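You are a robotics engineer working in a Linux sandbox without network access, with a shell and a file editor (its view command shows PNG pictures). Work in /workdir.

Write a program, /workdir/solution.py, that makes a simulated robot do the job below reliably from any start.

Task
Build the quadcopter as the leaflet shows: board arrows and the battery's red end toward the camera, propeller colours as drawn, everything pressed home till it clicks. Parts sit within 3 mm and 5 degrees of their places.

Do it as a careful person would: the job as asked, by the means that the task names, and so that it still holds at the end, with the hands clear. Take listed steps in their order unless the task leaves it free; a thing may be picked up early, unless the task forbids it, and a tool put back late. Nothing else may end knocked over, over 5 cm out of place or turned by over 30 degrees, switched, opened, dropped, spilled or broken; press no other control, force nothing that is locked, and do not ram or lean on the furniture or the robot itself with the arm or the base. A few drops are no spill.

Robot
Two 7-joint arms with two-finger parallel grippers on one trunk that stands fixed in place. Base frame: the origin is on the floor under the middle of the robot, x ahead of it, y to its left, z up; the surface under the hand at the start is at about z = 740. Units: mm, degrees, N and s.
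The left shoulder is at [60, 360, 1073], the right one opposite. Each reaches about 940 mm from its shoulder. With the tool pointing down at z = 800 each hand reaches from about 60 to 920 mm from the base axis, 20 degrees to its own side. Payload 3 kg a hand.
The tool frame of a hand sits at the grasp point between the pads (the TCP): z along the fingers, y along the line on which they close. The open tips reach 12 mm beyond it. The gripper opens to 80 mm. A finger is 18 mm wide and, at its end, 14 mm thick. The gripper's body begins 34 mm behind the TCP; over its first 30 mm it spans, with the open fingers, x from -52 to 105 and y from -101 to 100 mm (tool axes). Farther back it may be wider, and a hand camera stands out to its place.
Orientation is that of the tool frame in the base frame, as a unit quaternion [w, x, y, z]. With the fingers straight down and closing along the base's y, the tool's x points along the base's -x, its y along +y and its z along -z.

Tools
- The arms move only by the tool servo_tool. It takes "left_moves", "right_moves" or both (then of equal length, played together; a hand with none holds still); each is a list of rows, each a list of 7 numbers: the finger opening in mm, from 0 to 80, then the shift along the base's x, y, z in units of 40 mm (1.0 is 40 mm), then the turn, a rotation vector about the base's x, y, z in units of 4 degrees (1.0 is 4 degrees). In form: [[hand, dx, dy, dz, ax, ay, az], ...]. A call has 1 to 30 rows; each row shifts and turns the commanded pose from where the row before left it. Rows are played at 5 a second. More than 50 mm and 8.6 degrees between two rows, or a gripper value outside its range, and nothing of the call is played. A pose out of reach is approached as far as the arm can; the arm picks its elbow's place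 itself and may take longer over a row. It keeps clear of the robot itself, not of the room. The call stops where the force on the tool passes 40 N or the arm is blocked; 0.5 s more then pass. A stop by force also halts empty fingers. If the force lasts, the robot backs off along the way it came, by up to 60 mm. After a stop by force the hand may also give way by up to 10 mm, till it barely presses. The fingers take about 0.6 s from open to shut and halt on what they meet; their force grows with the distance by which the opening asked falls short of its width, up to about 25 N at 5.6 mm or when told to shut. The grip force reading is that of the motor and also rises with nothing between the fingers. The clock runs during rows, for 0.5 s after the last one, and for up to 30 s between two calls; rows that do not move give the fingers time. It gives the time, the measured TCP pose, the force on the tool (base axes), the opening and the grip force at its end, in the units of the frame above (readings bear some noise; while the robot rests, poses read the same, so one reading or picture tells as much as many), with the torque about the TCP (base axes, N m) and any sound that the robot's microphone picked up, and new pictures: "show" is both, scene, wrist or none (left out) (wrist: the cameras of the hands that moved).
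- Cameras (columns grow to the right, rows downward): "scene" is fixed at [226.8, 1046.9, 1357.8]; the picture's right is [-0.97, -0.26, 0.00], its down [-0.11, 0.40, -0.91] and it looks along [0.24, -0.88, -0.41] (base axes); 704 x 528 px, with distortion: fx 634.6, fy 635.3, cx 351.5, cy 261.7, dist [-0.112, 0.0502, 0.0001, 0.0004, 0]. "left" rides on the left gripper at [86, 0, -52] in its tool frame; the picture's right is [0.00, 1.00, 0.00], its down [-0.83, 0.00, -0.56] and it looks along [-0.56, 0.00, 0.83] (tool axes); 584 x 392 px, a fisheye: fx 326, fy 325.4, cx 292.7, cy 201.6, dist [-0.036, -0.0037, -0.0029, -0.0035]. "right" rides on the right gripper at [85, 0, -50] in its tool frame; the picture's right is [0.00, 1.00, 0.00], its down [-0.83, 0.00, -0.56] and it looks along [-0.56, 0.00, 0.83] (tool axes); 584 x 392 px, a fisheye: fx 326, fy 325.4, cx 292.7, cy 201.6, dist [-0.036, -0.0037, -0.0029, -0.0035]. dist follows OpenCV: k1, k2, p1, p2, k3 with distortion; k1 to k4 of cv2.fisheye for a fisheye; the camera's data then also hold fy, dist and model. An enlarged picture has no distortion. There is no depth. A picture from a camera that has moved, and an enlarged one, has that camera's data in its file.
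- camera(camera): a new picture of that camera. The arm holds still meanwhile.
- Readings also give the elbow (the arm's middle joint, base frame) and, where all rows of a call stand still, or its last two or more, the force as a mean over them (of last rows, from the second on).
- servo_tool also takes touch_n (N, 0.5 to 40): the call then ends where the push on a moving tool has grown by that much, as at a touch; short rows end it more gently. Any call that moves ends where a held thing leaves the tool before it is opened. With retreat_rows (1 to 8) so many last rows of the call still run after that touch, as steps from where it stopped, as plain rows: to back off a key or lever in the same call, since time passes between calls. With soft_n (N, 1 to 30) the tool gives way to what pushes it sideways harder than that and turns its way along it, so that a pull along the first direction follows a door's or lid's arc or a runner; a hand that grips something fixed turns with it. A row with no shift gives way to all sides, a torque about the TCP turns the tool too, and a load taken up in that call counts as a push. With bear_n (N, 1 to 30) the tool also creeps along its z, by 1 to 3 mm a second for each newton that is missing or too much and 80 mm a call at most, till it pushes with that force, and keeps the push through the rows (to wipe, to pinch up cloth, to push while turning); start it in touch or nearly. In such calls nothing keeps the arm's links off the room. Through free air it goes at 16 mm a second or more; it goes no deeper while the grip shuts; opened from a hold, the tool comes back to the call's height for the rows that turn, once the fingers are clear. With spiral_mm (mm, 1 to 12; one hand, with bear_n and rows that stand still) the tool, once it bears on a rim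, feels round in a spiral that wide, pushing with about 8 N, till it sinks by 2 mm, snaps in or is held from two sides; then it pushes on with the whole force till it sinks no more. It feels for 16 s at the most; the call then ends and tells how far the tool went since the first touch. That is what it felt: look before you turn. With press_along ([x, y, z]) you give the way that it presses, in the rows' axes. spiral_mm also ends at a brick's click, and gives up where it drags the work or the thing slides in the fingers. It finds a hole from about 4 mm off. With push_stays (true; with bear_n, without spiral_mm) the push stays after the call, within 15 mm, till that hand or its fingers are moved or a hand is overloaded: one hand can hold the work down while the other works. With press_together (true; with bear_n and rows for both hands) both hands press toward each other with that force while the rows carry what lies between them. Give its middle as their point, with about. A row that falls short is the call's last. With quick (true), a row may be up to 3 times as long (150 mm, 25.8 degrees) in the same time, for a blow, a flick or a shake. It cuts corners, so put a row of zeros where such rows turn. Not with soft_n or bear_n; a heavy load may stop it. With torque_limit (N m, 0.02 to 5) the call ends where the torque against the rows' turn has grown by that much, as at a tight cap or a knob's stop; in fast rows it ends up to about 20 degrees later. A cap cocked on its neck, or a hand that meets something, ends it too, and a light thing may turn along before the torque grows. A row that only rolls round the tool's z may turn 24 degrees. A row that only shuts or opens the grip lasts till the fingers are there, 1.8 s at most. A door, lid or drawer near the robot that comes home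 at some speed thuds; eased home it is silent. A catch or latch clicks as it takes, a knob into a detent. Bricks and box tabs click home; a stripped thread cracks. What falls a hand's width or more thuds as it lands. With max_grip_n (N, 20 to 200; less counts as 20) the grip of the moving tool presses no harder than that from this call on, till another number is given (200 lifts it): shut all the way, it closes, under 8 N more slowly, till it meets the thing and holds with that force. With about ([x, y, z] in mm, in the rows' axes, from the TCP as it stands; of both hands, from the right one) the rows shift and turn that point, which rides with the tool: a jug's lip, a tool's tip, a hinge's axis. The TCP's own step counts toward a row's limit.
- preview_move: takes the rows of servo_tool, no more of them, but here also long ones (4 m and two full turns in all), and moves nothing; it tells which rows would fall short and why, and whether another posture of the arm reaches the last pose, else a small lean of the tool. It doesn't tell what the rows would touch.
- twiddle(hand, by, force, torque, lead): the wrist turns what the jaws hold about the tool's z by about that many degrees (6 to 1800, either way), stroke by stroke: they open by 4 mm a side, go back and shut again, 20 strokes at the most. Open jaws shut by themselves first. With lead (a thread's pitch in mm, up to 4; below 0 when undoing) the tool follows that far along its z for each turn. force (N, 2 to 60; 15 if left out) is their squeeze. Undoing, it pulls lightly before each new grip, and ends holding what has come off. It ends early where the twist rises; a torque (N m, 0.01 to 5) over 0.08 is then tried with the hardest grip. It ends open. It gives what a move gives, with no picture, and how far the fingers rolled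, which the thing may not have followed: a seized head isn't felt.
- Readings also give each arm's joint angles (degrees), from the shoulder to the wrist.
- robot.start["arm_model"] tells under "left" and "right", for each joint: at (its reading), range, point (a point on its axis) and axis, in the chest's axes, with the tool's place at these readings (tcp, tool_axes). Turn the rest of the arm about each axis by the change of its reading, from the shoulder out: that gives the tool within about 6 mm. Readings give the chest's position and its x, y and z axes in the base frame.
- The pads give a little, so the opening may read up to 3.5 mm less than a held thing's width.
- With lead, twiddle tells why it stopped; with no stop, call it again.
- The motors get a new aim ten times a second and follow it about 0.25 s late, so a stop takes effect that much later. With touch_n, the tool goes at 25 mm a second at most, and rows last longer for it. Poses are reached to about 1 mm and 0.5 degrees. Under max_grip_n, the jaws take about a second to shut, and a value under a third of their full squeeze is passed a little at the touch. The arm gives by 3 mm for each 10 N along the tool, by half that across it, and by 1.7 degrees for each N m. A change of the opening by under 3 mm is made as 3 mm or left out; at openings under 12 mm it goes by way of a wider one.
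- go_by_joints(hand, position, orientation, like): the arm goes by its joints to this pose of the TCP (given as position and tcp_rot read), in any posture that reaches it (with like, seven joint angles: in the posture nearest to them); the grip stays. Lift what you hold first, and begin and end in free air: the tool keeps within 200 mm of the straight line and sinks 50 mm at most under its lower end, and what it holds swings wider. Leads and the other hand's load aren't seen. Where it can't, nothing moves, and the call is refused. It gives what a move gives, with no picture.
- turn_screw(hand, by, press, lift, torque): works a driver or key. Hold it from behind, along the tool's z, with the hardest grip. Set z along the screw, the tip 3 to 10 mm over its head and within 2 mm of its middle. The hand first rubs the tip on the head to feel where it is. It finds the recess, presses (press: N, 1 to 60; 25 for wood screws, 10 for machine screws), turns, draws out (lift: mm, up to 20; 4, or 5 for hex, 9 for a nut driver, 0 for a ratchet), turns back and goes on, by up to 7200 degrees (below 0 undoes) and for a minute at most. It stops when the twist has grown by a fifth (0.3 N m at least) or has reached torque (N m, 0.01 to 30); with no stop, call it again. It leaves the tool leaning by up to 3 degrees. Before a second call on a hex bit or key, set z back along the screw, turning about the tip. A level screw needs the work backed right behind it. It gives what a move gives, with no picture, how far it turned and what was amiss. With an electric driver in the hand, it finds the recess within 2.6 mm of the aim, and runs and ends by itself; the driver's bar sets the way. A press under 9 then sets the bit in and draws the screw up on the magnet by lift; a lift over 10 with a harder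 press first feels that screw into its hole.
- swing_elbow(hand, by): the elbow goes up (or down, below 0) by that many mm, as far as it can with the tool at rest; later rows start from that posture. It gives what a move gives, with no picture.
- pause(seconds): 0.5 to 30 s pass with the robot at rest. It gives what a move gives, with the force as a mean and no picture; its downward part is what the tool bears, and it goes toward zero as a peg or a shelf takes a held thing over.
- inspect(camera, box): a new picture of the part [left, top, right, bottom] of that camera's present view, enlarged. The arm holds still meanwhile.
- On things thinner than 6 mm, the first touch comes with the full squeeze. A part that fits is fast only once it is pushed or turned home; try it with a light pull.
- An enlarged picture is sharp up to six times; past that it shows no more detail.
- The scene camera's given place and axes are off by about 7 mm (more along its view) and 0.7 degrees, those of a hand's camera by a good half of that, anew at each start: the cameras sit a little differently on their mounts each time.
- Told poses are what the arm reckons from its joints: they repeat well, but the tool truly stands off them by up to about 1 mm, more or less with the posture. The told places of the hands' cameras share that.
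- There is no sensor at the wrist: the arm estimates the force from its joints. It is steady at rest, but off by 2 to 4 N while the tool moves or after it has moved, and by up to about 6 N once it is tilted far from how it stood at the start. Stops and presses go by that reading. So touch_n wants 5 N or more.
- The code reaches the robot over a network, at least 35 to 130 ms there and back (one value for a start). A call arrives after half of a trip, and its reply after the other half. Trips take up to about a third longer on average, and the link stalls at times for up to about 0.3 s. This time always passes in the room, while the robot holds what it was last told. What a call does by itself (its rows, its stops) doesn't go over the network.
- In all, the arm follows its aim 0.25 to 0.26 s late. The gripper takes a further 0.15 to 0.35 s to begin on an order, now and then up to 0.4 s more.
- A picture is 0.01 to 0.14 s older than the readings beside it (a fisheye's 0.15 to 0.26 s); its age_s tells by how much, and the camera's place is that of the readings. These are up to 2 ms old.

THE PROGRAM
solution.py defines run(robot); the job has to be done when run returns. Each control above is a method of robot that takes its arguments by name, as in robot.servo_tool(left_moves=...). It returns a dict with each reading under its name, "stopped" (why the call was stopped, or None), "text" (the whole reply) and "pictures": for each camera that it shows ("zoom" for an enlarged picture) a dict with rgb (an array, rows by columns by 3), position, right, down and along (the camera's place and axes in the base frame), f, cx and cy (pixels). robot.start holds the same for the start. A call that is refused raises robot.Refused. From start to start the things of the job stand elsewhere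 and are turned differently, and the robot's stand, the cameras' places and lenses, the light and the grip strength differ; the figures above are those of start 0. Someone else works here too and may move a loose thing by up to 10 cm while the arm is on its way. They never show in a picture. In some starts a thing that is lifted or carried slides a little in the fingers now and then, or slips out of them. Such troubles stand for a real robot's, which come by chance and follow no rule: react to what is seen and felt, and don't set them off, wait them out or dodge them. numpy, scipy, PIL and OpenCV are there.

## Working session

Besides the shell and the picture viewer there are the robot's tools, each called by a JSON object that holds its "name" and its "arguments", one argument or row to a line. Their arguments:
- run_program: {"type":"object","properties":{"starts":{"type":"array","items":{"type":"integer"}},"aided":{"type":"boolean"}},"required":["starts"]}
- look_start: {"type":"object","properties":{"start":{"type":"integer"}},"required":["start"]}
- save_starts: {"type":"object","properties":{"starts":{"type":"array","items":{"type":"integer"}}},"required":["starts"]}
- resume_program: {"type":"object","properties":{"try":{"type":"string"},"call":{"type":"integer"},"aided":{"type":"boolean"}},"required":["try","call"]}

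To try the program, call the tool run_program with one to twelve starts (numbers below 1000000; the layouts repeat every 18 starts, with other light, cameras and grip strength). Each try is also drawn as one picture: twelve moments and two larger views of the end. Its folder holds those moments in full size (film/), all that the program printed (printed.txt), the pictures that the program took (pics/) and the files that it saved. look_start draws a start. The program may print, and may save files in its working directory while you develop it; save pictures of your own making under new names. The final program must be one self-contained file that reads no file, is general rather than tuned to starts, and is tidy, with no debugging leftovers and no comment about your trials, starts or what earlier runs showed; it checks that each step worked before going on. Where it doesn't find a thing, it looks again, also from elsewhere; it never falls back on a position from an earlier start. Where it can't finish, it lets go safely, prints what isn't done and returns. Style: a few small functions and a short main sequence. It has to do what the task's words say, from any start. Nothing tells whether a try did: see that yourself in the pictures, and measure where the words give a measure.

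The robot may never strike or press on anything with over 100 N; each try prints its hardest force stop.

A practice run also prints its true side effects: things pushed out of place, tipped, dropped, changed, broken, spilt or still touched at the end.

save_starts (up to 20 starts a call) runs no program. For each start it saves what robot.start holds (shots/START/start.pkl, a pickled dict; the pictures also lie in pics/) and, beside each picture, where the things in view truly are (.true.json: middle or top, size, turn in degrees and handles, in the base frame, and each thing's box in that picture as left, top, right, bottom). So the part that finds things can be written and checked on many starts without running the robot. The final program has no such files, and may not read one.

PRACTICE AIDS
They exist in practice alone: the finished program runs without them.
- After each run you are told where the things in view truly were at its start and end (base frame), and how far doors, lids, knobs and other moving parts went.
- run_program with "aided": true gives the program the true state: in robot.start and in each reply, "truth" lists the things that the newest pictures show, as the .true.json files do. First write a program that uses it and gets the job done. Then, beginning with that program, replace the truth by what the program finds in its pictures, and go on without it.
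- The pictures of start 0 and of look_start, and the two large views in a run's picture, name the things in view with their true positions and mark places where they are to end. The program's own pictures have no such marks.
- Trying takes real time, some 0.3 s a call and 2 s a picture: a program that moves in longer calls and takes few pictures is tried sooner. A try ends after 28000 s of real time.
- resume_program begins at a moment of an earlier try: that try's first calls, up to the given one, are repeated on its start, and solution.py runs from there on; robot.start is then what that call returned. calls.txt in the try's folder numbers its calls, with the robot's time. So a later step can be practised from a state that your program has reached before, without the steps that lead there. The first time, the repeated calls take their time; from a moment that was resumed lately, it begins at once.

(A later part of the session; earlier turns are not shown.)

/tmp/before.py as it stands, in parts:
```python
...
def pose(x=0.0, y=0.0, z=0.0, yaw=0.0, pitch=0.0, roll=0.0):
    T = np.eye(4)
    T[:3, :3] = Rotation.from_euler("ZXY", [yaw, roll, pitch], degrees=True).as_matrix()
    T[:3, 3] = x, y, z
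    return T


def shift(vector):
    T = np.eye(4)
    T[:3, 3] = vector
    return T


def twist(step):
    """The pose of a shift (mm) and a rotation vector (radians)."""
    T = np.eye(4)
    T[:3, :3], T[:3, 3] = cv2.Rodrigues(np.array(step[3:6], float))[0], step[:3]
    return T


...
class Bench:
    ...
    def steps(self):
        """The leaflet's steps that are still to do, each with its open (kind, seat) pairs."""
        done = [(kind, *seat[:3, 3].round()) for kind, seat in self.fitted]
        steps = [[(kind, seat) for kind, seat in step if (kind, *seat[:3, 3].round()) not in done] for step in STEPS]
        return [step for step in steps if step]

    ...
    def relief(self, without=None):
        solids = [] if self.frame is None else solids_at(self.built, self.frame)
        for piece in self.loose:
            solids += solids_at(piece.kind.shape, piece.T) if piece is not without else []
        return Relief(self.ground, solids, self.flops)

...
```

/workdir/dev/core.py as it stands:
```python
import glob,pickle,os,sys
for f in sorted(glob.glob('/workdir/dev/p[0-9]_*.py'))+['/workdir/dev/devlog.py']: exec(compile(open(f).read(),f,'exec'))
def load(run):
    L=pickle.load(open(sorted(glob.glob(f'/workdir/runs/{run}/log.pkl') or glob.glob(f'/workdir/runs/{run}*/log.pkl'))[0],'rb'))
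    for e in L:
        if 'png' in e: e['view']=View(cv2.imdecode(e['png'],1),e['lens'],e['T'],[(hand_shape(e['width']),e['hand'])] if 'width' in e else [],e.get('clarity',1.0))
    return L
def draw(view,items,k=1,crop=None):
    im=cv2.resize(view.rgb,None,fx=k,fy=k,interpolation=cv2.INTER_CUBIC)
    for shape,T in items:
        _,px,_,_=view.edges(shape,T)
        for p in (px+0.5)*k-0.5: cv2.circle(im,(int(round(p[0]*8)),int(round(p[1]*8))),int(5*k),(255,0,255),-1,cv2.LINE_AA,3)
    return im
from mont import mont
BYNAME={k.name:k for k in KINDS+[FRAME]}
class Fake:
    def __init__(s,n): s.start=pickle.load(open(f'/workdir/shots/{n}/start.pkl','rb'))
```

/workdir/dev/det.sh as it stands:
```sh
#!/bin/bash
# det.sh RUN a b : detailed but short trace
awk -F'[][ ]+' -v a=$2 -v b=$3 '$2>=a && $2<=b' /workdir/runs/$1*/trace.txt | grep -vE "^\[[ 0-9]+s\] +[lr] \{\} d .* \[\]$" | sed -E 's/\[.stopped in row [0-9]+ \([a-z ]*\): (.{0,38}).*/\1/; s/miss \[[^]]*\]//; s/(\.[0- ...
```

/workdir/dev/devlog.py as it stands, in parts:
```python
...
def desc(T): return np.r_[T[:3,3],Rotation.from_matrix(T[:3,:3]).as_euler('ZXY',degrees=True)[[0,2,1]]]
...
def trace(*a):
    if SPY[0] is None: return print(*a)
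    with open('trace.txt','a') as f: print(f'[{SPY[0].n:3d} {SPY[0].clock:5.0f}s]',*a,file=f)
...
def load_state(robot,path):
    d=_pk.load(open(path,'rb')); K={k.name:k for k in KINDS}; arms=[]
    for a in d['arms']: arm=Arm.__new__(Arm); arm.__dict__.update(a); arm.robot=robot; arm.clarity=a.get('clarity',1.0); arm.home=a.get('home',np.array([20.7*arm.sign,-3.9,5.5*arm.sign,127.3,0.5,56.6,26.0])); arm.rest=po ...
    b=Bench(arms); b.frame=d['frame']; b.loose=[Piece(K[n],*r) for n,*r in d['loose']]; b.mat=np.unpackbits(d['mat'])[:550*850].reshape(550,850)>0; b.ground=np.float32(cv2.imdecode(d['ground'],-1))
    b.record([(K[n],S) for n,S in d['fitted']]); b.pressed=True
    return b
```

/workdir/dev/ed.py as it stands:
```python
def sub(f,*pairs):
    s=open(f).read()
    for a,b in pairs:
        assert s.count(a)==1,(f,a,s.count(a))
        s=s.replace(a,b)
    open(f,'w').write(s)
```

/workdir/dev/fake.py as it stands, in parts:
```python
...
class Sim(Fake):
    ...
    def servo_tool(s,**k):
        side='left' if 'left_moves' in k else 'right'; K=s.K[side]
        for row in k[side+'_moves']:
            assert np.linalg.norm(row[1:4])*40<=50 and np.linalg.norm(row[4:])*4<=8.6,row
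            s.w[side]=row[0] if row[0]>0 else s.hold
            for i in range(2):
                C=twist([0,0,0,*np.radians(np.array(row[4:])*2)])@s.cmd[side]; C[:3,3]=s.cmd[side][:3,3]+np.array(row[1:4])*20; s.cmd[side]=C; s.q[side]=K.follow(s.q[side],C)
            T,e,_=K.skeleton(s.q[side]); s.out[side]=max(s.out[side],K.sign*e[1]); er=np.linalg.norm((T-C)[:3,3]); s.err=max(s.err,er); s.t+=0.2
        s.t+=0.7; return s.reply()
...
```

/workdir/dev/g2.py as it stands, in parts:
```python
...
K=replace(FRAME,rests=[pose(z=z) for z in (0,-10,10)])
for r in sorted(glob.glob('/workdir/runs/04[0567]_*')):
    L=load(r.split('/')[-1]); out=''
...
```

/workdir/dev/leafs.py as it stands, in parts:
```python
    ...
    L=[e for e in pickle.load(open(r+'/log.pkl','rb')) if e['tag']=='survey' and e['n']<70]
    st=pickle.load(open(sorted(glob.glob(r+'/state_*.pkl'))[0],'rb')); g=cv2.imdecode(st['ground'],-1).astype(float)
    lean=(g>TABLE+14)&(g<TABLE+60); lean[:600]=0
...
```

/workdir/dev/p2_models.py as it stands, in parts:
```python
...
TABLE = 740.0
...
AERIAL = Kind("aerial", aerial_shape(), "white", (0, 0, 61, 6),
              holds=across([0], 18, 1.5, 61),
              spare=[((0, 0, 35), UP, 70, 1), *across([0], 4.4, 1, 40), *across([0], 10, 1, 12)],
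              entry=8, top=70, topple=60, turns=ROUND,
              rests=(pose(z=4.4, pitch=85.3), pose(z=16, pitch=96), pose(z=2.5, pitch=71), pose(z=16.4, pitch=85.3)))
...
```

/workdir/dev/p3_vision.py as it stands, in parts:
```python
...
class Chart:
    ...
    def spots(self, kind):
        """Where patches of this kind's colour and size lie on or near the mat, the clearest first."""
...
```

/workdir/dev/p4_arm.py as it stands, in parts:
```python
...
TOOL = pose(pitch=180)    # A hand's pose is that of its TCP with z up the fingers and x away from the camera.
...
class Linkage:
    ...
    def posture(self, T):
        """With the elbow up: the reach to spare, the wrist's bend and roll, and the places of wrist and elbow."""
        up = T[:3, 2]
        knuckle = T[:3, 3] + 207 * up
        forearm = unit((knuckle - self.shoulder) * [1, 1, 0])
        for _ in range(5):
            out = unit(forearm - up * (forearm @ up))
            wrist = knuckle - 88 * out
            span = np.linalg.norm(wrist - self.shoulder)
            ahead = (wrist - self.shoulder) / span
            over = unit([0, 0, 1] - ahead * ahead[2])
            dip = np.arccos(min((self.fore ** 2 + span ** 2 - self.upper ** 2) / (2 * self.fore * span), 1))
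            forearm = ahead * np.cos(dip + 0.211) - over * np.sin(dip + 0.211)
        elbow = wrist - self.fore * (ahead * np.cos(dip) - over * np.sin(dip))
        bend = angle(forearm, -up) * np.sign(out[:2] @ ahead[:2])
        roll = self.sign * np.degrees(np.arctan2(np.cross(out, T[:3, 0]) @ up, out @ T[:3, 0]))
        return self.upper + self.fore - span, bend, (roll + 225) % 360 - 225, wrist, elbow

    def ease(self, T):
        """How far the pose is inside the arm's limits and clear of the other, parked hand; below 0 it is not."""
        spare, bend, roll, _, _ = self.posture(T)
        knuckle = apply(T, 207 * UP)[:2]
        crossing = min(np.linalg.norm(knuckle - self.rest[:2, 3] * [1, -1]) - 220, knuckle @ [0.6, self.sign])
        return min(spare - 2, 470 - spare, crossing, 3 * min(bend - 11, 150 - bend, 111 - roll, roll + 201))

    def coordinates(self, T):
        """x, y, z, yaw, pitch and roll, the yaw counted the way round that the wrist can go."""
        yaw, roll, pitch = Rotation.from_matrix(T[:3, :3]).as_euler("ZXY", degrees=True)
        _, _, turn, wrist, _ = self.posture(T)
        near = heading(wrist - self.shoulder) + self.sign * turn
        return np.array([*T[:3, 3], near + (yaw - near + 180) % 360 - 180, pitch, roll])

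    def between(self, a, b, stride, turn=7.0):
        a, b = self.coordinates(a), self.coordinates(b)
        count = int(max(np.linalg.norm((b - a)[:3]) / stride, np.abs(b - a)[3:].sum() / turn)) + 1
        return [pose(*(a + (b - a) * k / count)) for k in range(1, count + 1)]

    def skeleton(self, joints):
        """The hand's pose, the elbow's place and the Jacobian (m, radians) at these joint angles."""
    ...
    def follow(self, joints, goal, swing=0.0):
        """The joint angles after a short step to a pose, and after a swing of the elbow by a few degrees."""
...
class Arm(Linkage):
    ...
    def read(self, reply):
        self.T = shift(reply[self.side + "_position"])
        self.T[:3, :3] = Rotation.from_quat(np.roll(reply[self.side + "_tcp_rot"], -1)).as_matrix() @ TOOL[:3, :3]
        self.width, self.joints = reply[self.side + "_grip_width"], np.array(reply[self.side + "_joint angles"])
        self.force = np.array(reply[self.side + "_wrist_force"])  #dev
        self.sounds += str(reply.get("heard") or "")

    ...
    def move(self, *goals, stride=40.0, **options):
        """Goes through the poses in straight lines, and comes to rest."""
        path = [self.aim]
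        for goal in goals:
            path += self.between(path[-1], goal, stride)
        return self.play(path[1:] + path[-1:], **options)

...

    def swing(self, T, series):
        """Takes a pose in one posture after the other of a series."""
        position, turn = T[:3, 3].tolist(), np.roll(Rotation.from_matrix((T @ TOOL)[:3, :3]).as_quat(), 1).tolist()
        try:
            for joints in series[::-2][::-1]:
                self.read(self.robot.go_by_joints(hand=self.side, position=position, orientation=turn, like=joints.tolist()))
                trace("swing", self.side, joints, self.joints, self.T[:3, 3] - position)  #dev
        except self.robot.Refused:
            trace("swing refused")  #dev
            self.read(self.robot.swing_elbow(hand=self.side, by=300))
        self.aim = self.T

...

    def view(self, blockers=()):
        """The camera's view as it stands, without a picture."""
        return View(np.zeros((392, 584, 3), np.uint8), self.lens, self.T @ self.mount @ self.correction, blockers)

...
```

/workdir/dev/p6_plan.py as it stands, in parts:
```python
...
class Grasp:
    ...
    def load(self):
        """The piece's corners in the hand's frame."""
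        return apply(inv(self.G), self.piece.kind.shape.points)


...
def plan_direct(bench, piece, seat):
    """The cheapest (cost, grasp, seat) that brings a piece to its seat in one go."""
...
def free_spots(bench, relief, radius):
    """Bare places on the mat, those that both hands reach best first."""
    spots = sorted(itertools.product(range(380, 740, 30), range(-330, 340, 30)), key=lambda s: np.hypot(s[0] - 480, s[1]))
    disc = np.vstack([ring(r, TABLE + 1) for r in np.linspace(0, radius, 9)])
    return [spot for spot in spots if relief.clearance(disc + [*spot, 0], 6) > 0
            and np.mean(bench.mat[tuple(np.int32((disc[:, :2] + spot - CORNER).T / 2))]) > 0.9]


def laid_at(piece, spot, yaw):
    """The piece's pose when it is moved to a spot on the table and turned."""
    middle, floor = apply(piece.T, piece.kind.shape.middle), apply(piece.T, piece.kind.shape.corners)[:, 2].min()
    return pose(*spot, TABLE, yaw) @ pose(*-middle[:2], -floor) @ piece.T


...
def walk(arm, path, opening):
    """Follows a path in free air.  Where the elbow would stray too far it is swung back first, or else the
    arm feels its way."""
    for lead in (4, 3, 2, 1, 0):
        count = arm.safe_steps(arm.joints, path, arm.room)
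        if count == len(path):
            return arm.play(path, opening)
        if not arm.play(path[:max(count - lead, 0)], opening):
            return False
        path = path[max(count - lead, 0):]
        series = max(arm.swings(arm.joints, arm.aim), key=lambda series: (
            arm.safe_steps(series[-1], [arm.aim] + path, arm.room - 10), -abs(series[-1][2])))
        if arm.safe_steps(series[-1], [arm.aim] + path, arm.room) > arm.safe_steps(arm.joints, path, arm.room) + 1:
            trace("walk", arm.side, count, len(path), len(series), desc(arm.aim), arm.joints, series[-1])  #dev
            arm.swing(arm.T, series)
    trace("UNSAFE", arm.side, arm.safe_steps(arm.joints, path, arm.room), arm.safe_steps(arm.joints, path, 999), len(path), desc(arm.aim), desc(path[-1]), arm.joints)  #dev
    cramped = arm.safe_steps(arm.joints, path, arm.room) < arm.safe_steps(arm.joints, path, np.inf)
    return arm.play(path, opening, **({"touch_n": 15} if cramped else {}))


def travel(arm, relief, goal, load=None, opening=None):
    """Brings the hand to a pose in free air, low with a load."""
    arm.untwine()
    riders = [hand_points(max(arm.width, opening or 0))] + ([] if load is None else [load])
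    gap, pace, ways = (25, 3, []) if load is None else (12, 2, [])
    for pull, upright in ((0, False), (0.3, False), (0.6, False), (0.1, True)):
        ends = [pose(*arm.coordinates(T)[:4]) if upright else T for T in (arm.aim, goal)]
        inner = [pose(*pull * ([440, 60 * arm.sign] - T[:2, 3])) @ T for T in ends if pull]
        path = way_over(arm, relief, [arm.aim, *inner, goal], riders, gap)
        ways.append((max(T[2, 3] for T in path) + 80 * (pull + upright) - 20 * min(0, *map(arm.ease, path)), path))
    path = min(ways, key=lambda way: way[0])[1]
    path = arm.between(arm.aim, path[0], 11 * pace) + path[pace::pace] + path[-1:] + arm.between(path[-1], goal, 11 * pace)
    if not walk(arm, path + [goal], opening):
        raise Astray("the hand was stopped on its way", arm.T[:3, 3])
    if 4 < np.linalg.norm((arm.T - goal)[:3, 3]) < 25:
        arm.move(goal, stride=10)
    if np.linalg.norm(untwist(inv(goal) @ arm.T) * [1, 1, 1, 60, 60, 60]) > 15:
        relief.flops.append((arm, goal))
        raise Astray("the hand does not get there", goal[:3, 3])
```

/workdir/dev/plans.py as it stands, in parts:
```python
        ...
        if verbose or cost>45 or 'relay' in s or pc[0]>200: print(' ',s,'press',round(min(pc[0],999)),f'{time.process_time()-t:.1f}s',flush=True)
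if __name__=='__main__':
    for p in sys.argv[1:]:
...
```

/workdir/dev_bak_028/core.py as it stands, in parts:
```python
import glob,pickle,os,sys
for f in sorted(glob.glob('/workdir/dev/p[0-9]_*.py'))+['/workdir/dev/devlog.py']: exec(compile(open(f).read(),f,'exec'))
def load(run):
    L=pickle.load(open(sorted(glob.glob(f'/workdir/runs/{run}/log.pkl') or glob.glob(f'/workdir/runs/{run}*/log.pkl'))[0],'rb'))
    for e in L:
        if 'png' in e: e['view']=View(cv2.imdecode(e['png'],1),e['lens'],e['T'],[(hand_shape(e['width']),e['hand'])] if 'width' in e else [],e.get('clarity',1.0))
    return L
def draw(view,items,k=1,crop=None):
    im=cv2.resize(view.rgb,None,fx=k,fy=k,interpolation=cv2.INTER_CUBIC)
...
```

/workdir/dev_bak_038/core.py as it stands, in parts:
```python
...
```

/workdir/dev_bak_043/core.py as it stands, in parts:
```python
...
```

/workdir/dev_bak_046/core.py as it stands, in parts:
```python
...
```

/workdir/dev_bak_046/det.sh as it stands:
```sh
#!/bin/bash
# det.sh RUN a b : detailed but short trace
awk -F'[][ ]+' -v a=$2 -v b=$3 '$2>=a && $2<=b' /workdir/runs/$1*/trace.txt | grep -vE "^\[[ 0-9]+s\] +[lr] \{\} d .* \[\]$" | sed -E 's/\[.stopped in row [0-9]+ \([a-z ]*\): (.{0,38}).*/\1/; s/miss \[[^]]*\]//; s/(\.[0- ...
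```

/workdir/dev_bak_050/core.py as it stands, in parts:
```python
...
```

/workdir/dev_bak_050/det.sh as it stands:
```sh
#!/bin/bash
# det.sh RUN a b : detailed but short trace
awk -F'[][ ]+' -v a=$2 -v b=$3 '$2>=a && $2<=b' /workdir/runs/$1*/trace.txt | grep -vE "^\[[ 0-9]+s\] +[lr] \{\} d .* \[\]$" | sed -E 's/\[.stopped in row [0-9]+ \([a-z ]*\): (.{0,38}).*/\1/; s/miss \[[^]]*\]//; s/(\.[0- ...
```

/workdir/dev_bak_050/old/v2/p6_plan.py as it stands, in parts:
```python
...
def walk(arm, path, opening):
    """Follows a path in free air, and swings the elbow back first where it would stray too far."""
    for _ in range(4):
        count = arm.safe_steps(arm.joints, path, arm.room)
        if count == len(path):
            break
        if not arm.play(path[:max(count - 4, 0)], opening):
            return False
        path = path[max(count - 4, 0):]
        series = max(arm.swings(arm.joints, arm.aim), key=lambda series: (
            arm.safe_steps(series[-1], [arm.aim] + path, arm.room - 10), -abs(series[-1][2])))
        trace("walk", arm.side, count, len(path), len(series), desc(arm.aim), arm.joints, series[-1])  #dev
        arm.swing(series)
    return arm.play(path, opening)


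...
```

```bash
cd /workdir/dev; python3 - <<'E'
from ed import sub
s=open('p4_arm.py').read()
a=s.index('    def swing(self, T, series):'); b=s.index('    def view(self, blockers=()):')
s=s[:a]+'''    def assume(self, T, joints):
        """Takes a pose in a posture like the given one.  Tells False if the robot finds no way there."""
        position, turn = T[:3, 3].tolist(), np.roll(Rotation.from_matrix((T @ TOOL)[:3, :3]).as_quat(), 1).tolist()
        try:
            self.read(self.robot.go_by_joints(hand=self.side, position=position, orientation=turn, like=joints.tolist()))
        except self.robot.Refused:
            trace("swing refused", desc(T), joints)  #dev
            return False
        trace("swing", self.side, joints, self.joints, self.T[:3, 3] - position)  #dev
        self.aim = self.T
        return True

    def raise_elbow(self):
        self.read(self.robot.swing_elbow(hand=self.side, by=300))
        self.aim = self.T

    def swing(self, series):
        """Takes one posture after the other of a series, while the hand stays."""
        T = self.T
        if not all(self.assume(T, joints) for joints in series[::-2][::-1]):
            self.raise_elbow()

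    def untwine(self):
        """If the arm has twisted itself, brings it back to its usual posture well over the table, by stages if
        there is no straight way."""
        if np.abs(self.joints[[0, 2, 4]]).max() > 100 or self.joints[5] < 0:
            trace("UNTWINE", self.side, desc(self.T), self.joints)  #dev
            self.move(pose(z=max(0, TABLE + 200 - self.aim[2, 3])) @ self.aim)
            for _ in range(5):
                if self.assume(pose(500, 200 * self.sign, TABLE + 220), self.home):
                    return
                stages = [self.joints + share * (self.home - self.joints) for share in (0.5, 0.35, 0.2, 0.1)]
                stages = [(self.skeleton(joints)[0], joints) for joints in stages]
                if not any(T[2, 3] > TABLE + 150 and self.assume(T, joints) for T, joints in stages):
                    return self.raise_elbow()

'''+s[b:]
open('p4_arm.py','w').write(s)
sub('p6_plan.py',("arm.swing(arm.T, series)","arm.swing(series)"),
('''    for pull, upright in ((0, False), (0.3, False), (0.6, False), (0.1, True)):
        ends = [pose(*arm.coordinates(T)[:4]) if upright else T for T in (arm.aim, goal)]
''','''    for pull, *upright in ((0, 0, 0), (0.3, 0, 0), (0.6, 0, 0), (0.1, 0, 1), (0.1, 1, 0), (0.1, 1, 1)):
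        ends = [pose(*arm.coordinates(T)[:4]) if flag else T for T, flag in zip((arm.aim, goal), upright)]
'''),("80 * (pull + upright)","80 * (pull + any(upright))"))
E
cat > h3.py <<'E'
from core import *
import core,time
class Sim:
    class Refused(Exception): pass
    def __init__(s,arms): s.K={a.side:a for a in arms}; s.q={a.side:a.joints.copy() for a in arms}; s.cmd={k:s.K[k].skeleton(s.q[k])[0] for k in s.K}; s.reset()
    def reset(s): s.j6=99; s.lim=99; s.err=0; s.sw=0; s.rows=0
    def reply(s):
        r=dict(stopped=None,text='',clock=0)
        for k in s.K:
            T=s.K[k].skeleton(s.q[k])[0]; r[k+'_position']=T[:3,3]; r[k+'_tcp_rot']=np.roll(Rotation.from_matrix((T@TOOL)[:3,:3]).as_quat(),1); r[k+'_grip_width']=17; r[k+'_joint angles']=s.q[k]; r[k+'_wrist_force']=[0,0,0]
        return r
    def servo_tool(s,**k):
        side='left' if 'left_moves' in k else 'right'; K=s.K[side]
        for row in k[side+'_moves']:
            for i in range(2):
                C=twist([0,0,0,*np.radians(np.array(row[4:])*2)])@s.cmd[side]; C[:3,3]=s.cmd[side][:3,3]+np.array(row[1:4])*20; s.cmd[side]=C; s.q[side]=K.follow(s.q[side],C)
            q=s.q[side]; s.j6=min(s.j6,q[5]); s.lim=min(s.lim,np.min((q[:,None]-K.range)*[1,-1])); s.err=max(s.err,np.linalg.norm((K.skeleton(q)[0]-C)[:3,3])); s.rows+=1
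        return s.reply()
    def go_by_joints(s,hand,position,orientation,like):
        K=s.K[hand]; G=shift(position); G[:3,:3]=Rotation.from_quat(np.roll(orientation,-1)).as_matrix()@TOOL[:3,:3]; q=np.array(like)
        for T in K.between(K.skeleton(q)[0],G,10,3)+[G]*2: q=K.follow(q,T)
        s.q[hand]=q; s.cmd[hand]=K.skeleton(q)[0]; s.sw+=1; return s.reply()
core.tell=lambda *a:None; core.trace=lambda *a:None
src=open('p6_plan.py').read(); new=src[src.index('def travel'):]
OLD=dict(core.__dict__); exec(new.replace("(0.1, 0, 1), (0.1, 1, 0), ",""),OLD); old_travel=OLD['travel']
def trial(path,seed):
    rng=np.random.default_rng(seed); b=load_state(None,path)
    piece=next(p for p in b.loose if p.kind is AERIAL); seat=b.steps()[0][0][1]
    if seed:
        b.loose.remove(piece); spots=free_spots(b,b.relief(),55); b.loose.append(piece)
        piece.T=laid_at(piece,spots[rng.integers(len(spots))],rng.uniform(0,360))
    cost,grasp,seat=plan_direct(b,piece,seat)
    if cost>250: return None
    arm=grasp.arm; out=f'{path[14:-4]} {seed} c{cost:.0f} {arm.side[0]} {desc(piece.T@grasp.G)[:5].round()}>{desc(b.frame@seat@grasp.G)[:5].round()}'; bad=False; j0=arm.joints.copy()
    for f in (old_travel,travel):
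        arm.joints=j0; r=arm.robot=Sim(b.arms); arm.read(r.reply()); arm.aim=arm.T; msg=''
        try:
            f(arm,b.relief(),pose(z=45)@piece.T@grasp.G,opening=29); arm.move(piece.T@grasp.G,pose(z=18)@piece.T@grasp.G)
            f(arm,b.relief(piece),pose(z=AERIAL.entry+20)@b.frame@seat@grasp.G,grasp.load())
        except Astray as e: msg=' FAIL'
        out+=f' | j6 {r.j6:.0f} lim {r.lim:.0f} err {r.err:.0f} sw {r.sw} rows {r.rows}{msg}'; bad|=r.j6<0 or r.lim<1 or bool(msg)
    return ('!' if bad else ' ')+out
def aer(run):
    for f in sorted(glob.glob(run+'/state_*.pkl'),key=lambda f:-int(f.split('_')[-1][:-4])):
        d=pickle.load(open(f,'rb'))
        if len(d['fitted'])==9 and any(l[0]=='aerial' for l in d['loose']): return f
if __name__=='__main__':
    from multiprocessing import Pool
    S=[f for f in map(aer,sorted(glob.glob('/workdir/runs/04[0567]_*')+glob.glob('/workdir/runs/052*'))) if f]
    with Pool(2) as p: R=[o for o in p.starmap(trial,[(f,k and 100*i+k) for i,f in enumerate(S) for k in range(int(sys.argv[1]),int(sys.argv[2]))]) if o]
    print(len(R),'trials'); print('\n'.join(re.sub(r'\.? +',' ',o) for o in R if o[0]=='!'))
E
sed -i '2s/.*/import core,time,re/' h3.py; time python3 h3.py 0 2
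```

```text
59 trials
!040_start1095/state_383 0 c113 l [ 502 -117 757 174 40.]>[660 123 821 -59 -45.] | j6 -1 lim 32 err 0 sw 3 rows 68 | j6 -1 lim 32 err 0 sw 3 rows 68
!045_start1114/state_360 0 c138 l [487 164 757 110 27.]>[ 668 158 821 -121 -58.] | j6 -16 lim 4 err 2 sw 4 rows 111 | j6 11 lim 33 err 0 sw 0 rows 107
!047_start1124/state_401 0 c115 r [ 529 -148 757 -92 40.]>[573 36 822 69 -45.] | j6 -29 lim 4 err 0 sw 4 rows 72 | j6 9 lim 31 err 0 sw 3 rows 73
!047_start1131/state_389 2701 c160 l [503 304 756 172 21.]>[661 131 821 -97 -65.] | j6 -1 lim 0 err 10 sw 4 rows 76 | j6 -1 lim 0 err 10 sw 4 rows 76
!052_start2014/state_385 0 c140 l [488 163 757 109 27.]>[ 669 158 822 -100 -58.] | j6 -33 lim 0 err 1350 sw 9 rows 85 FAIL | j6 14 lim 34 err 0 sw 0 rows 86
!052_start2018/state_359 3001 c129 l [ 525 -183 756 101 40.]>[651 148 821 -70 -46.] | j6 -33 lim 0 err 24 sw 1 rows 114 | j6 -6 lim 27 err 0 sw 2 rows 106
real	0m52.036s
user	1m39.261s
sys	0m1.215s
```

```bash
cd /workdir/dev; time python3 h3.py 2 10
```

```text
208 trials
!040_start1081/state_406 104 c117 l [699 175 756 112 40.]>[666 70 822 -64 -45.] | j6 -6 lim 27 err 0 sw 0 rows 77 | j6 -1 lim 31 err 0 sw 3 rows 79
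!040_start1081/state_406 108 c116 l [529 -32 756 91 40.]>[666 70 822 -64 -45.] | j6 -7 lim 26 err 0 sw 0 rows 71 | j6 -0 lim 31 err 0 sw 3 rows 73
!040_start1082/state_404 204 c134 r [ 604 -277 756 125 33.]>[660 139 821 45 -53.] | j6 -23 lim 10 err 0 sw 0 rows 61 | j6 -23 lim 10 err 0 sw 0 rows 61
!040_start1082/state_404 205 c137 r [ 562 -297 756 -86 33.]>[660 139 821 45 -53.] | j6 -2 lim 8 err 0 sw 2 rows 65 | j6 -2 lim 8 err 0 sw 2 rows 65
!040_start1082/state_404 206 c137 r [ 584 -283 756 -28 33.]>[660 139 821 45 -53.] | j6 -30 lim 3 err 0 sw 0 rows 51 | j6 -30 lim 3 err 0 sw 0 rows 51
!040_start1082/state_404 207 c136 r [ 557 -145 756 10 33.]>[660 139 821 45 -53.] | j6 -27 lim 6 err 0 sw 0 rows 54 | j6 -27 lim 6 err 0 sw 0 rows 48
!040_start1087/state_379 507 c134 r [ 516 -293 756 -122 27.]>[695 85 821 106 -58.] | j6 -33 lim 0 err 1132 sw 4 rows 93 FAIL | j6 15 lim 23 err 0 sw 2 rows 87
!040_start1091/state_391 602 c114 r [453 -36 757 62 40.]>[627 19 822 70 -45.] | j6 -3 lim 30 err 0 sw 3 rows 44 | j6 -3 lim 30 err 0 sw 3 rows 44
!040_start1095/state_383 804 c116 l [572 265 757 63 40.]>[660 123 821 -59 -45.] | j6 1 lim 33 err 0 sw 4 rows 64 | j6 -1 lim 32 err 0 sw 4 rows 64
!040_start1095/state_383 807 c122 l [545 293 756 123 33.]>[662 124 821 -79 -52.] | j6 -33 lim 0 err 48 sw 10 rows 82 FAIL | j6 16 lim 35 err 0 sw 6 rows 84
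!040_start1097/state_407 905 c116 l [493 267 757 105 40.]>[517 71 822 -91 -45.] | j6 -33 lim 0 err 20 sw 1 rows 105 | j6 22 lim 30 err 0 sw 3 rows 99
!045_start1101/state_358 1002 c116 l [466 237 757 99 40.]>[544 -67 822 -86 -45.] | j6 -33 lim 0 err 9 sw 2 rows 83 | j6 15 lim 25 err 0 sw 2 rows 78
!045_start1105/state_377 1109 c145 r [ 573 -261 756 -128 27.]>[695 87 821 104 -59.] | j6 -33 lim 0 err 1426 sw 3 rows 95 FAIL | j6 9 lim 22 err 0 sw 2 rows 88
!045_start1115/state_389 1303 c133 r [ 489 -265 756 -115 27.]>[520 59 821 126 -58.] | j6 -33 lim 0 err 213 sw 4 rows 87 FAIL | j6 4 lim 23 err 0 sw 3 rows 88
!045_start1115/state_389 1307 c117 l [468 178 757 93 40.]>[517 71 822 -94 -46.] | j6 -11 lim 22 err 0 sw 5 rows 95 | j6 23 lim 31 err 0 sw 2 rows 96
!046_start1102/state_392 1407 c243 r [ 477 -224 756 32 -21.]>[630 -28 821 108 65.] | j6 -25 lim 8 err 1 sw 1 rows 67 | j6 -25 lim 8 err 1 sw 1 rows 67
!047_start1117/state_389 1902 c127 r [ 538 -326 757 -72 40.]>[668 62 821 36 -46.] | j6 -19 lim 14 err 0 sw 0 rows 75 | j6 -24 lim 9 err 0 sw 0 rows 78
!047_start1117/state_389 1904 c220 r [527 -87 756 83 -27.]>[667 67 821 176 59.] | j6 -0 lim 33 err 0 sw 0 rows 58 | j6 -0 lim 33 err 0 sw 0 rows 58
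!047_start1118/state_374 2002 c133 r [ 656 -255 756 148 40.]>[650 133 821 49 -46.] | j6 -14 lim 19 err 0 sw 1 rows 65 | j6 -14 lim 19 err 0 sw 1 rows 65
!047_start1118/state_374 2003 c118 l [516 354 756 120 40.]>[653 144 821 -71 -46.] | j6 -9 lim 24 err 0 sw 4 rows 105 | j6 18 lim 32 err 0 sw 2 rows 107
!047_start1118/state_374 2004 c136 r [ 589 -328 756 -93 40.]>[650 133 821 49 -46.] | j6 -14 lim 19 err 0 sw 2 rows 69 | j6 -22 lim 11 err 0 sw 2 rows 72
!047_start1118/state_374 2005 c136 r [ 555 -221 756 -23 40.]>[650 133 821 49 -46.] | j6 -14 lim 19 err 0 sw 0 rows 56 | j6 -15 lim 15 err 0 sw 0 rows 55
!047_start1118/state_374 2007 c136 r [ 555 -251 756 -24 40.]>[650 133 821 49 -46.] | j6 -14 lim 19 err 0 sw 0 rows 58 | j6 -15 lim 14 err 1 sw 0 rows 55
!047_start1121/state_354 2106 c175 l [512 230 756 133 21.]>[ 649 44 820 -134 -64.] | j6 -16 lim 6 err 0 sw 1 rows 71 | j6 -16 lim 6 err 0 sw 1 rows 71
!047_start1122/state_388 2208 c235 l [382 117 756 -93 -21.]>[549 95 821 -92 65.] | j6 -9 lim 12 err 0 sw 1 rows 55 | j6 -9 lim 12 err 0 sw 1 rows 55
!047_start1124/state_401 2303 c115 r [ 554 -195 757 -32 40.]>[573 36 822 69 -45.] | j6 -3 lim 30 err 0 sw 3 rows 59 | j6 -10 lim 23 err 0 sw 3 rows 59
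!047_start1124/state_401 2308 c237 l [505 219 756 -20 -21.]>[ 571 38 821 -131 64.] | j6 -23 lim 10 err 0 sw 1 rows 64 | j6 -23 lim 10 err 0 sw 1 rows 64
!047_start1127/state_380 2402 c115 r [ 508 -297 757 -73 40.]>[628 20 821 70 -45.] | j6 -2 lim 27 err 0 sw 3 rows 68 | j6 -1 lim 32 err 0 sw 3 rows 68
!047_start1130/state_394 2606 c157 r [537 124 756 -75 21.]>[721 -69 821 111 -64.] | j6 -5 lim 4 err 0 sw 5 rows 78 | j6 23 lim 12 err 0 sw 3 rows 80
!052_start2012/state_426 2807 c227 l [596 253 756 -28 -27.]>[ 713 -73 821 -171 58.] | j6 -25 lim 8 err 0 sw 1 rows 71 | j6 -25 lim 8 err 0 sw 1 rows 71
!052_start2012/state_426 2809 c248 l [534 215 756 -10 -21.]>[ 713 -73 821 -171 64.] | j6 -2 lim 8 err 0 sw 1 rows 79 | j6 -2 lim 8 err 0 sw 1 rows 79
!052_start2014/state_385 2906 c241 r [ 503 -272 756 4 -21.]>[ 666 145 821 -100 64.] | j6 -2 lim -0 err 0 sw 4 rows 67 | j6 -2 lim -0 err 0 sw 4 rows 67
!052_start2018/state_359 3007 c249 r [ 568 -314 756 -36 -21.]>[ 647 140 821 -170 65.] | j6 13 lim 1 err 0 sw 2 rows 81 | j6 13 lim 1 err 0 sw 2 rows 81
!052_start2021/state_359 3106 c247 r [ 533 -326 756 -10 -21.]>[640 44 820 164 64.] | j6 -20 lim 13 err 0 sw 1 rows 73 | j6 -20 lim 13 err 0 sw 1 rows 73
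real	3m16.742s
user	6m17.867s
sys	0m3.775s
```

```bash
cd /workdir/dev; cat > h4.py <<'E'
from core import *
b=load_state(None,'/workdir/runs/052_start2014/state_385.pkl')
for side,p in ((1,[660,139,821,45,-53]),(1,[650,133,821,49,-46]),(1,[630,-28,821,108,65]),(0,[571,38,821,-131,64]),(1,[668,62,821,36,-46])):
    arm=b.arms[side]; T=pose(*p); U=pose(*arm.coordinates(T)[:4]); q=arm.home.copy()
    for X in arm.between(arm.skeleton(q)[0],U,10,3): q=arm.follow(q,X)
    print(p)
    P=arm.between(U,T,10,3)
    for k,X in enumerate(P):
        q=arm.follow(q,X)
        if k%4==0 or k==len(P)-1: s=arm.posture(X); print('   ',round(desc(X)[4]),'spare',round(s[0]),'bend',round(s[1]),'roll',round(s[2]),'ease',round(arm.ease(X)),q.round())
E
python3 h4.py
```

```text
[660, 139, 821, 45, -53]
    -3 spare 36 bend 54 roll -5 ease 34 [35. 60.  7. 63. -7. 55. -2.]
    -15 spare 72 bend 33 roll -7 ease 67 [34. 54.  8. 79. -8. 33. -2.]
    -26 spare 100 bend 14 roll -13 ease 10 [33. 52.  8. 88. -8. 14. -1.]
    -38 spare 118 bend 6 roll -3 ease -16 [32. 53.  7. 94. -9. -4. -1.]
    -50 spare 120 bend 19 roll -38 ease 24 [ 32.  56.   7.  95.  -9. -21.  -1.]
    -53 spare 100 bend 15 roll -82 ease 13 [ 33.  57.   6.  95.  -9. -25.  -1.]
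[650, 133, 821, 49, -46]
    -3 spare 47 bend 52 roll -10 ease 45 [35. 57.  8. 68. -8. 52. -6.]
    -14 spare 82 bend 32 roll -13 ease 64 [32. 52.  9. 82. -7. 32. -6.]
    -26 spare 109 bend 14 roll -22 ease 10 [30. 50. 10. 91. -7. 14. -7.]
    -37 spare 128 bend 7 roll -11 ease -11 [28. 51. 12. 96. -8. -3. -8.]
    -46 spare 132 bend 16 roll -35 ease 16 [ 26.  54.  14.  98.  -9. -16.  -9.]
[630, -28, 821, 108, 65]
    3 spare 144 bend 41 roll -74 ease 91 [ 22.  39.  10. 101. -14.  42. -68.]
    15 spare 131 bend 48 roll -61 ease 111 [ 30.  40.   3.  97. -22.  49. -60.]
    27 spare 114 bend 57 roll -53 ease 112 [ 37.  43.  -1.  93. -29.  57. -53.]
    38 spare 96 bend 67 roll -47 ease 94 [ 43.  47.  -5.  87. -35.  66. -49.]
    50 spare 77 bend 78 roll -44 ease 75 [ 48.  52.  -9.  81. -40.  75. -46.]
    62 spare 58 bend 89 roll -42 ease 55 [ 52.  59. -12.  74. -43.  85. -45.]
    65 spare 53 bend 92 roll -42 ease 50 [ 53.  61. -13.  72. -44.  87. -45.]
[571, 38, 821, -131, 64]
    3 spare 203 bend 33 roll -94 ease 67 [ 13.  33.  19. 115. -23.  36. -82.]
    15 spare 202 bend 35 roll -75 ease 71 [ 23.  32.  11. 114. -35.  37. -70.]
    26 spare 195 bend 41 roll -60 ease 89 [ 32.  32.   5. 113. -46.  42. -58.]
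    38 spare 186 bend 49 roll -49 ease 107 [ 39.  34.   1. 111. -55.  49. -49.]
    49 spare 176 bend 59 roll -41 ease 82 [ 45.  37.  -2. 109. -62.  58. -42.]
    61 spare 164 bend 69 roll -36 ease 62 [ 51.  41.  -5. 106. -66.  67. -37.]
    64 spare 161 bend 72 roll -35 ease 58 [ 52.  42.  -5. 106. -67.  69. -36.]
[668, 62, 821, 36, -46]
    -3 spare 76 bend 47 roll -1 ease 74 [31. 51.  5. 80. -5. 47.  1.]
    -14 spare 111 bend 28 roll -2 ease 50 [31. 47.  5. 92. -6. 28.  2.]
    -26 spare 139 bend 9 roll -3 ease -5 [ 31.  45.   3. 100.  -7.   9.   3.]
    -37 spare 157 bend 9 roll -2 ease -7 [ 33.  47.   1. 104.  -7.  -8.   5.]
    -46 spare 162 bend 21 roll -11 ease 30 [ 35.  50.  -1. 106.  -6. -21.   5.]
```

```bash
cd /workdir/dev; cp p4_arm.py /tmp/p4_before.py; cat > h5.py <<'E'
from h3 import *
S=[f for f in map(aer,sorted(glob.glob('/workdir/runs/04[0567]_*')+glob.glob('/workdir/runs/052*'))) if f]
for f in S:
    b=load_state(None,f); piece=next(p for p in b.loose if p.kind is AERIAL); cost,grasp,seat=plan_direct(b,piece,b.steps()[0][0][1])
    print(f[14:27],int(f[23:27])%18,round(min(cost,999)),grasp and (grasp.arm.side[0],desc(piece.T@grasp.G)[3:5].round(),desc(b.frame@seat@grasp.G)[3:5].round()))
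E
python3 h5.py > /tmp/a.txt; python3 - <<'E'
from ed import sub
sub('/workdir/dev/p4_arm.py',("np.sign(out[:2] @ ahead[:2])","np.sign(min(out[:2] @ ahead[:2], out @ forearm))"))
E
python3 h5.py > /tmp/b.txt; diff /tmp/a.txt /tmp/b.txt; sort -k2 -n /tmp/b.txt | sed 's/array//g'; time python3 h3.py 0 6
```

```text
040_start1080 0 143 ('l', ([-60.,  21.]), ([-104.,  -64.]))
047_start1116 0 143 ('l', ([-59.,  21.]), ([-104.,  -64.]))
040_start1081 1 113 ('l', ([-137.,   40.]), ([-64., -45.]))
047_start1117 1 114 ('l', ([175.,  40.]), ([-124.,  -46.]))
040_start1082 2 115 ('l', ([-168.,   40.]), ([-95., -46.]))
047_start1118 2 123 ('l', ([162.,  40.]), ([-71., -46.]))
052_start2018 2 123 ('l', ([162.,  40.]), ([-70., -46.]))
045_start1101 3 115 ('l', ([-30.,  40.]), ([-86., -45.]))
040_start1084 4 113 ('l', ([-137.,   40.]), ([-131.,  -45.]))
046_start1102 4 113 ('l', ([-137.,   40.]), ([-132.,  -45.]))
047_start1121 5 115 ('l', ([ 7., 40.]), ([-94., -45.]))
052_start2021 5 115 ('l', ([ 8., 40.]), ([-76., -45.]))
040_start1086 6 116 ('l', ([-88.,  40.]), ([-91., -46.]))
047_start1122 6 115 ('l', ([-87.,  40.]), ([-112.,  -45.]))
040_start1087 7 113 ('r', ([153.,  40.]), ([ 86., -45.]))
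045_start1105 7 114 ('r', ([153.,  40.]), ([ 84., -46.]))
047_start1124 8 115 ('r', ([-92.,  40.]), ([ 69., -45.]))
046_start1107 9 115 ('r', ([174.,  40.]), ([ 69., -46.]))
046_start1108 10 114 ('r', ([54., 40.]), ([113., -45.]))
040_start1091 11 130 ('l', ([102.,  27.]), ([-110.,  -58.]))
047_start1127 11 129 ('l', ([103.,  27.]), ([-110.,  -58.]))
046_start1110 12 144 ('l', ([-137.,   21.]), ([-132.,  -65.]))
040_start1093 13 115 ('r', ([92., 40.]), ([130., -46.]))
047_start1129 13 114 ('r', ([122.,  40.]), ([130., -46.]))
047_start1130 14 132 ('r', ([-93.,  27.]), ([111., -58.]))
052_start2012 14 112 ('l', ([-152.,   40.]), ([-71., -45.]))
040_start1095 15 113 ('l', ([174.,  40.]), ([-59., -45.]))
047_start1131 15 114 ('l', ([174.,  40.]), ([-77., -46.]))
045_start1114 16 138 ('l', ([110.,  27.]), ([-121.,  -58.]))
052_start2014 16 140 ('l', ([109.,  27.]), ([-100.,  -58.]))
040_start1097 17 114 ('l', ([-164.,   40.]), ([-91., -45.]))
045_start1115 17 114 ('l', ([-164.,   40.]), ([-94., -46.]))
168 trials
!040_start1081/state_406 104 c117 l [699 175 756 112 40.]>[666 70 822 -64 -45.] | j6 2 lim 13 err 0 sw 3 rows 79 | j6 -1 lim 31 err 0 sw 3 rows 79
!040_start1091/state_391 602 c114 r [453 -36 757 62 40.]>[627 19 822 70 -45.] | j6 -3 lim 30 err 0 sw 3 rows 44 | j6 -3 lim 30 err 0 sw 3 rows 44
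!040_start1095/state_383 0 c113 l [ 502 -117 757 174 40.]>[660 123 821 -59 -45.] | j6 -1 lim 32 err 0 sw 3 rows 68 | j6 -1 lim 32 err 0 sw 3 rows 68
!040_start1095/state_383 804 c116 l [572 265 757 63 40.]>[660 123 821 -59 -45.] | j6 1 lim 33 err 0 sw 4 rows 64 | j6 -1 lim 32 err 0 sw 4 rows 64
!045_start1114/state_360 0 c138 l [487 164 757 110 27.]>[ 668 158 821 -121 -58.] | j6 -7 lim 10 err 0 sw 4 rows 105 | j6 11 lim 33 err 0 sw 0 rows 107
!047_start1117/state_389 1902 c133 r [ 538 -326 757 -72 40.]>[670 61 821 56 -45.] | j6 -11 lim 22 err 0 sw 0 rows 80 | j6 -11 lim 22 err 0 sw 0 rows 80
!047_start1117/state_389 1904 c220 r [527 -87 756 83 -27.]>[667 67 821 176 59.] | j6 -0 lim 33 err 0 sw 0 rows 58 | j6 -0 lim 33 err 0 sw 0 rows 58
!047_start1124/state_401 0 c115 r [ 529 -148 757 -92 40.]>[573 36 822 69 -45.] | j6 -5 lim 12 err 0 sw 3 rows 74 | j6 9 lim 31 err 0 sw 3 rows 73
!047_start1124/state_401 2303 c115 r [ 554 -195 757 -32 40.]>[573 36 822 69 -45.] | j6 -3 lim 30 err 0 sw 3 rows 59 | j6 -10 lim 23 err 0 sw 3 rows 59
!047_start1127/state_380 2402 c115 r [ 508 -297 757 -73 40.]>[628 20 821 70 -45.] | j6 -2 lim 27 err 0 sw 3 rows 68 | j6 -1 lim 32 err 0 sw 3 rows 68
!052_start2014/state_385 0 c140 l [488 163 757 109 27.]>[ 669 158 822 -100 -58.] | j6 -33 lim 0 err 1350 sw 9 rows 85 FAIL | j6 14 lim 34 err 0 sw 0 rows 86
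!052_start2018/state_359 3001 c129 l [ 525 -183 756 101 40.]>[651 148 821 -70 -46.] | j6 -6 lim 26 err 0 sw 2 rows 172 | j6 -6 lim 27 err 0 sw 2 rows 106
real	2m49.017s
user	5m16.932s
sys	0m4.297s
```

```bash
cd /workdir/dev; cat > h6.py <<'E'
from core import *
from collections import Counter
b=load_state(None,'/workdir/runs/052_start2014/state_385.pkl'); arm=b.arms[0]
src=open('/tmp/p4_before.py').read(); G=dict(globals()); exec(src,G); old=G['Arm'].__new__(G['Arm']); old.__dict__.update(arm.__dict__)
rng=np.random.default_rng(0); C=Counter(); N=Counter()
for i in range(30000):
    p=rng.choice([0,12,-12,21,-21,33,40,-45]); z=rng.choice([760,800,900,1085]); T=pose(rng.uniform(330,880),rng.uniform(-300,450),z,rng.uniform(-180,180),p)
    a,c=old.ease(T),arm.ease(T); N[p,z]+=a>0; C[p,z]+=a>0>=c
print({(int(k[0]),int(k[1])):f'{C[k]}/{N[k]}' for k in sorted(N) if C[k]})
E
python3 h6.py; ./det.sh 052_start2012 466 508; ./det.sh 052_start2012 657 668
```

```text
{(-45, 760): '18/357', (-45, 800): '15/358', (-45, 900): '13/387', (-45, 1085): '6/459', (-21, 760): '22/457', (-21, 800): '17/463', (-12, 760): '21/503', (12, 760): '14/519', (21, 760): '14/538', (21, 800): '12/568', (33, 760): '8/518', (33, 800): '10/515', (33, 900): '15/548', (40, 760): '12/489', (40, 800): '10/499', (40, 900): '14/577', (40, 1085): '1/535'}
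[466] frame 0.8 [-0.3 0. 0.0 0.0 0.0 0.0]
[466] result aerial clicked True 0 0
[466] == blue propeller 16 right [765.6 -323.9 778.1 74.3 -0. -0.0] [573.2 40.0 790.7 157.7 -0.0 0.1 ]
[469] piece blue propeller 0.9 [-1.7 2.0 -0.2 0.0 -0.1 0.0]
[476] took 14.1 15.0
[477] r {} d F [1.5 0.9 0. ] w 0.0 the held thing left the tool; the comm
[477] TROUBLE the hand was stopped on its way [725.6 -251.8]
[480] piece orange propeller 0.9 [-0.8 1.4 0.0 -0.0 -0.0 0.0]
[482] spot blue propeller 0.7 [756.0 -294.0 752.2 37.3 -0.0 0. ]
[486] odd blue propeller 0.8 [756.2 -294.0 752.3 -142.8 -0.1 -0.4]
[486] odd blue propeller 0.8 [756.2 -294.0 752.3 -142.8 -0.1 -0.4]
[486] odd blue propeller 0.8 [756.2 -294.0 752.3 -142.8 -0.1 -0.4]
[486] == blue propeller 16 right [756.2 -294.1 766.3 31.1 0. 0.4 ] [573.2 40.0 790.7 162.7 -0.1 0.1 ]
[488] piece blue propeller 0.8 [0.3 -0.0 0.1 0.1 0.0 0.0]
[490] r {'touch_n': 9} d F [-2.1 -1.2 7. ] w 25.9
[491] r {'touch_n': 9} d F [-0.5 -1.6 0.8] w 26.1 the force on the tool changed by as mu
[491] TROUBLE something is in the way of the fingers [755.9 -294.2]
[494] piece orange propeller 0.9 [-0.0 -0.0 0.0 -0.0 -0.0 0.0]
[496] spot blue propeller 0.7 [756.2 -294.0 752.1 37.2 -0.0 0.0]
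[500] odd blue propeller 0.8 [756.3 -294.2 752.4 -142.8 -0.1 -0.5]
[500] odd blue propeller 0.8 [756.3 -294.2 752.4 -142.8 -0.1 -0.5]
[500] odd blue propeller 0.8 [756.3 -294.2 752.4 -142.8 -0.1 -0.5]
[500] == blue propeller 51 right [757.0 -294.0 768.0 -153.8 -12. -0.5] [573.7 39.8 792.3 157.7 -11.7 0.1 ]
[502] piece blue propeller 0.8 [-0.2 0.2 0.0 0.0 -0.0 0.0]
[507] r {'touch_n': 9} d F [0. -0.8 -0.4] w 25.9 the force on the tool changed by as mu
[507] TROUBLE something is in the way of the fingers [757.3 -294.0]
[657] spot blue propeller 0.8 [757.8 -294.2 752.2 36.9 -0.0 0.0]
[657] == blue propeller 122 right [756.4 -295.0 769.2 -149.0 33. -0.0] [686.8 -148.9 794.2 162.8 33.1 -0. ]
[659] piece blue propeller 0.8 [-0.2 -0.0 0.1 -0.0 0.1 0.0]
[666] took 13.8 15.0
```

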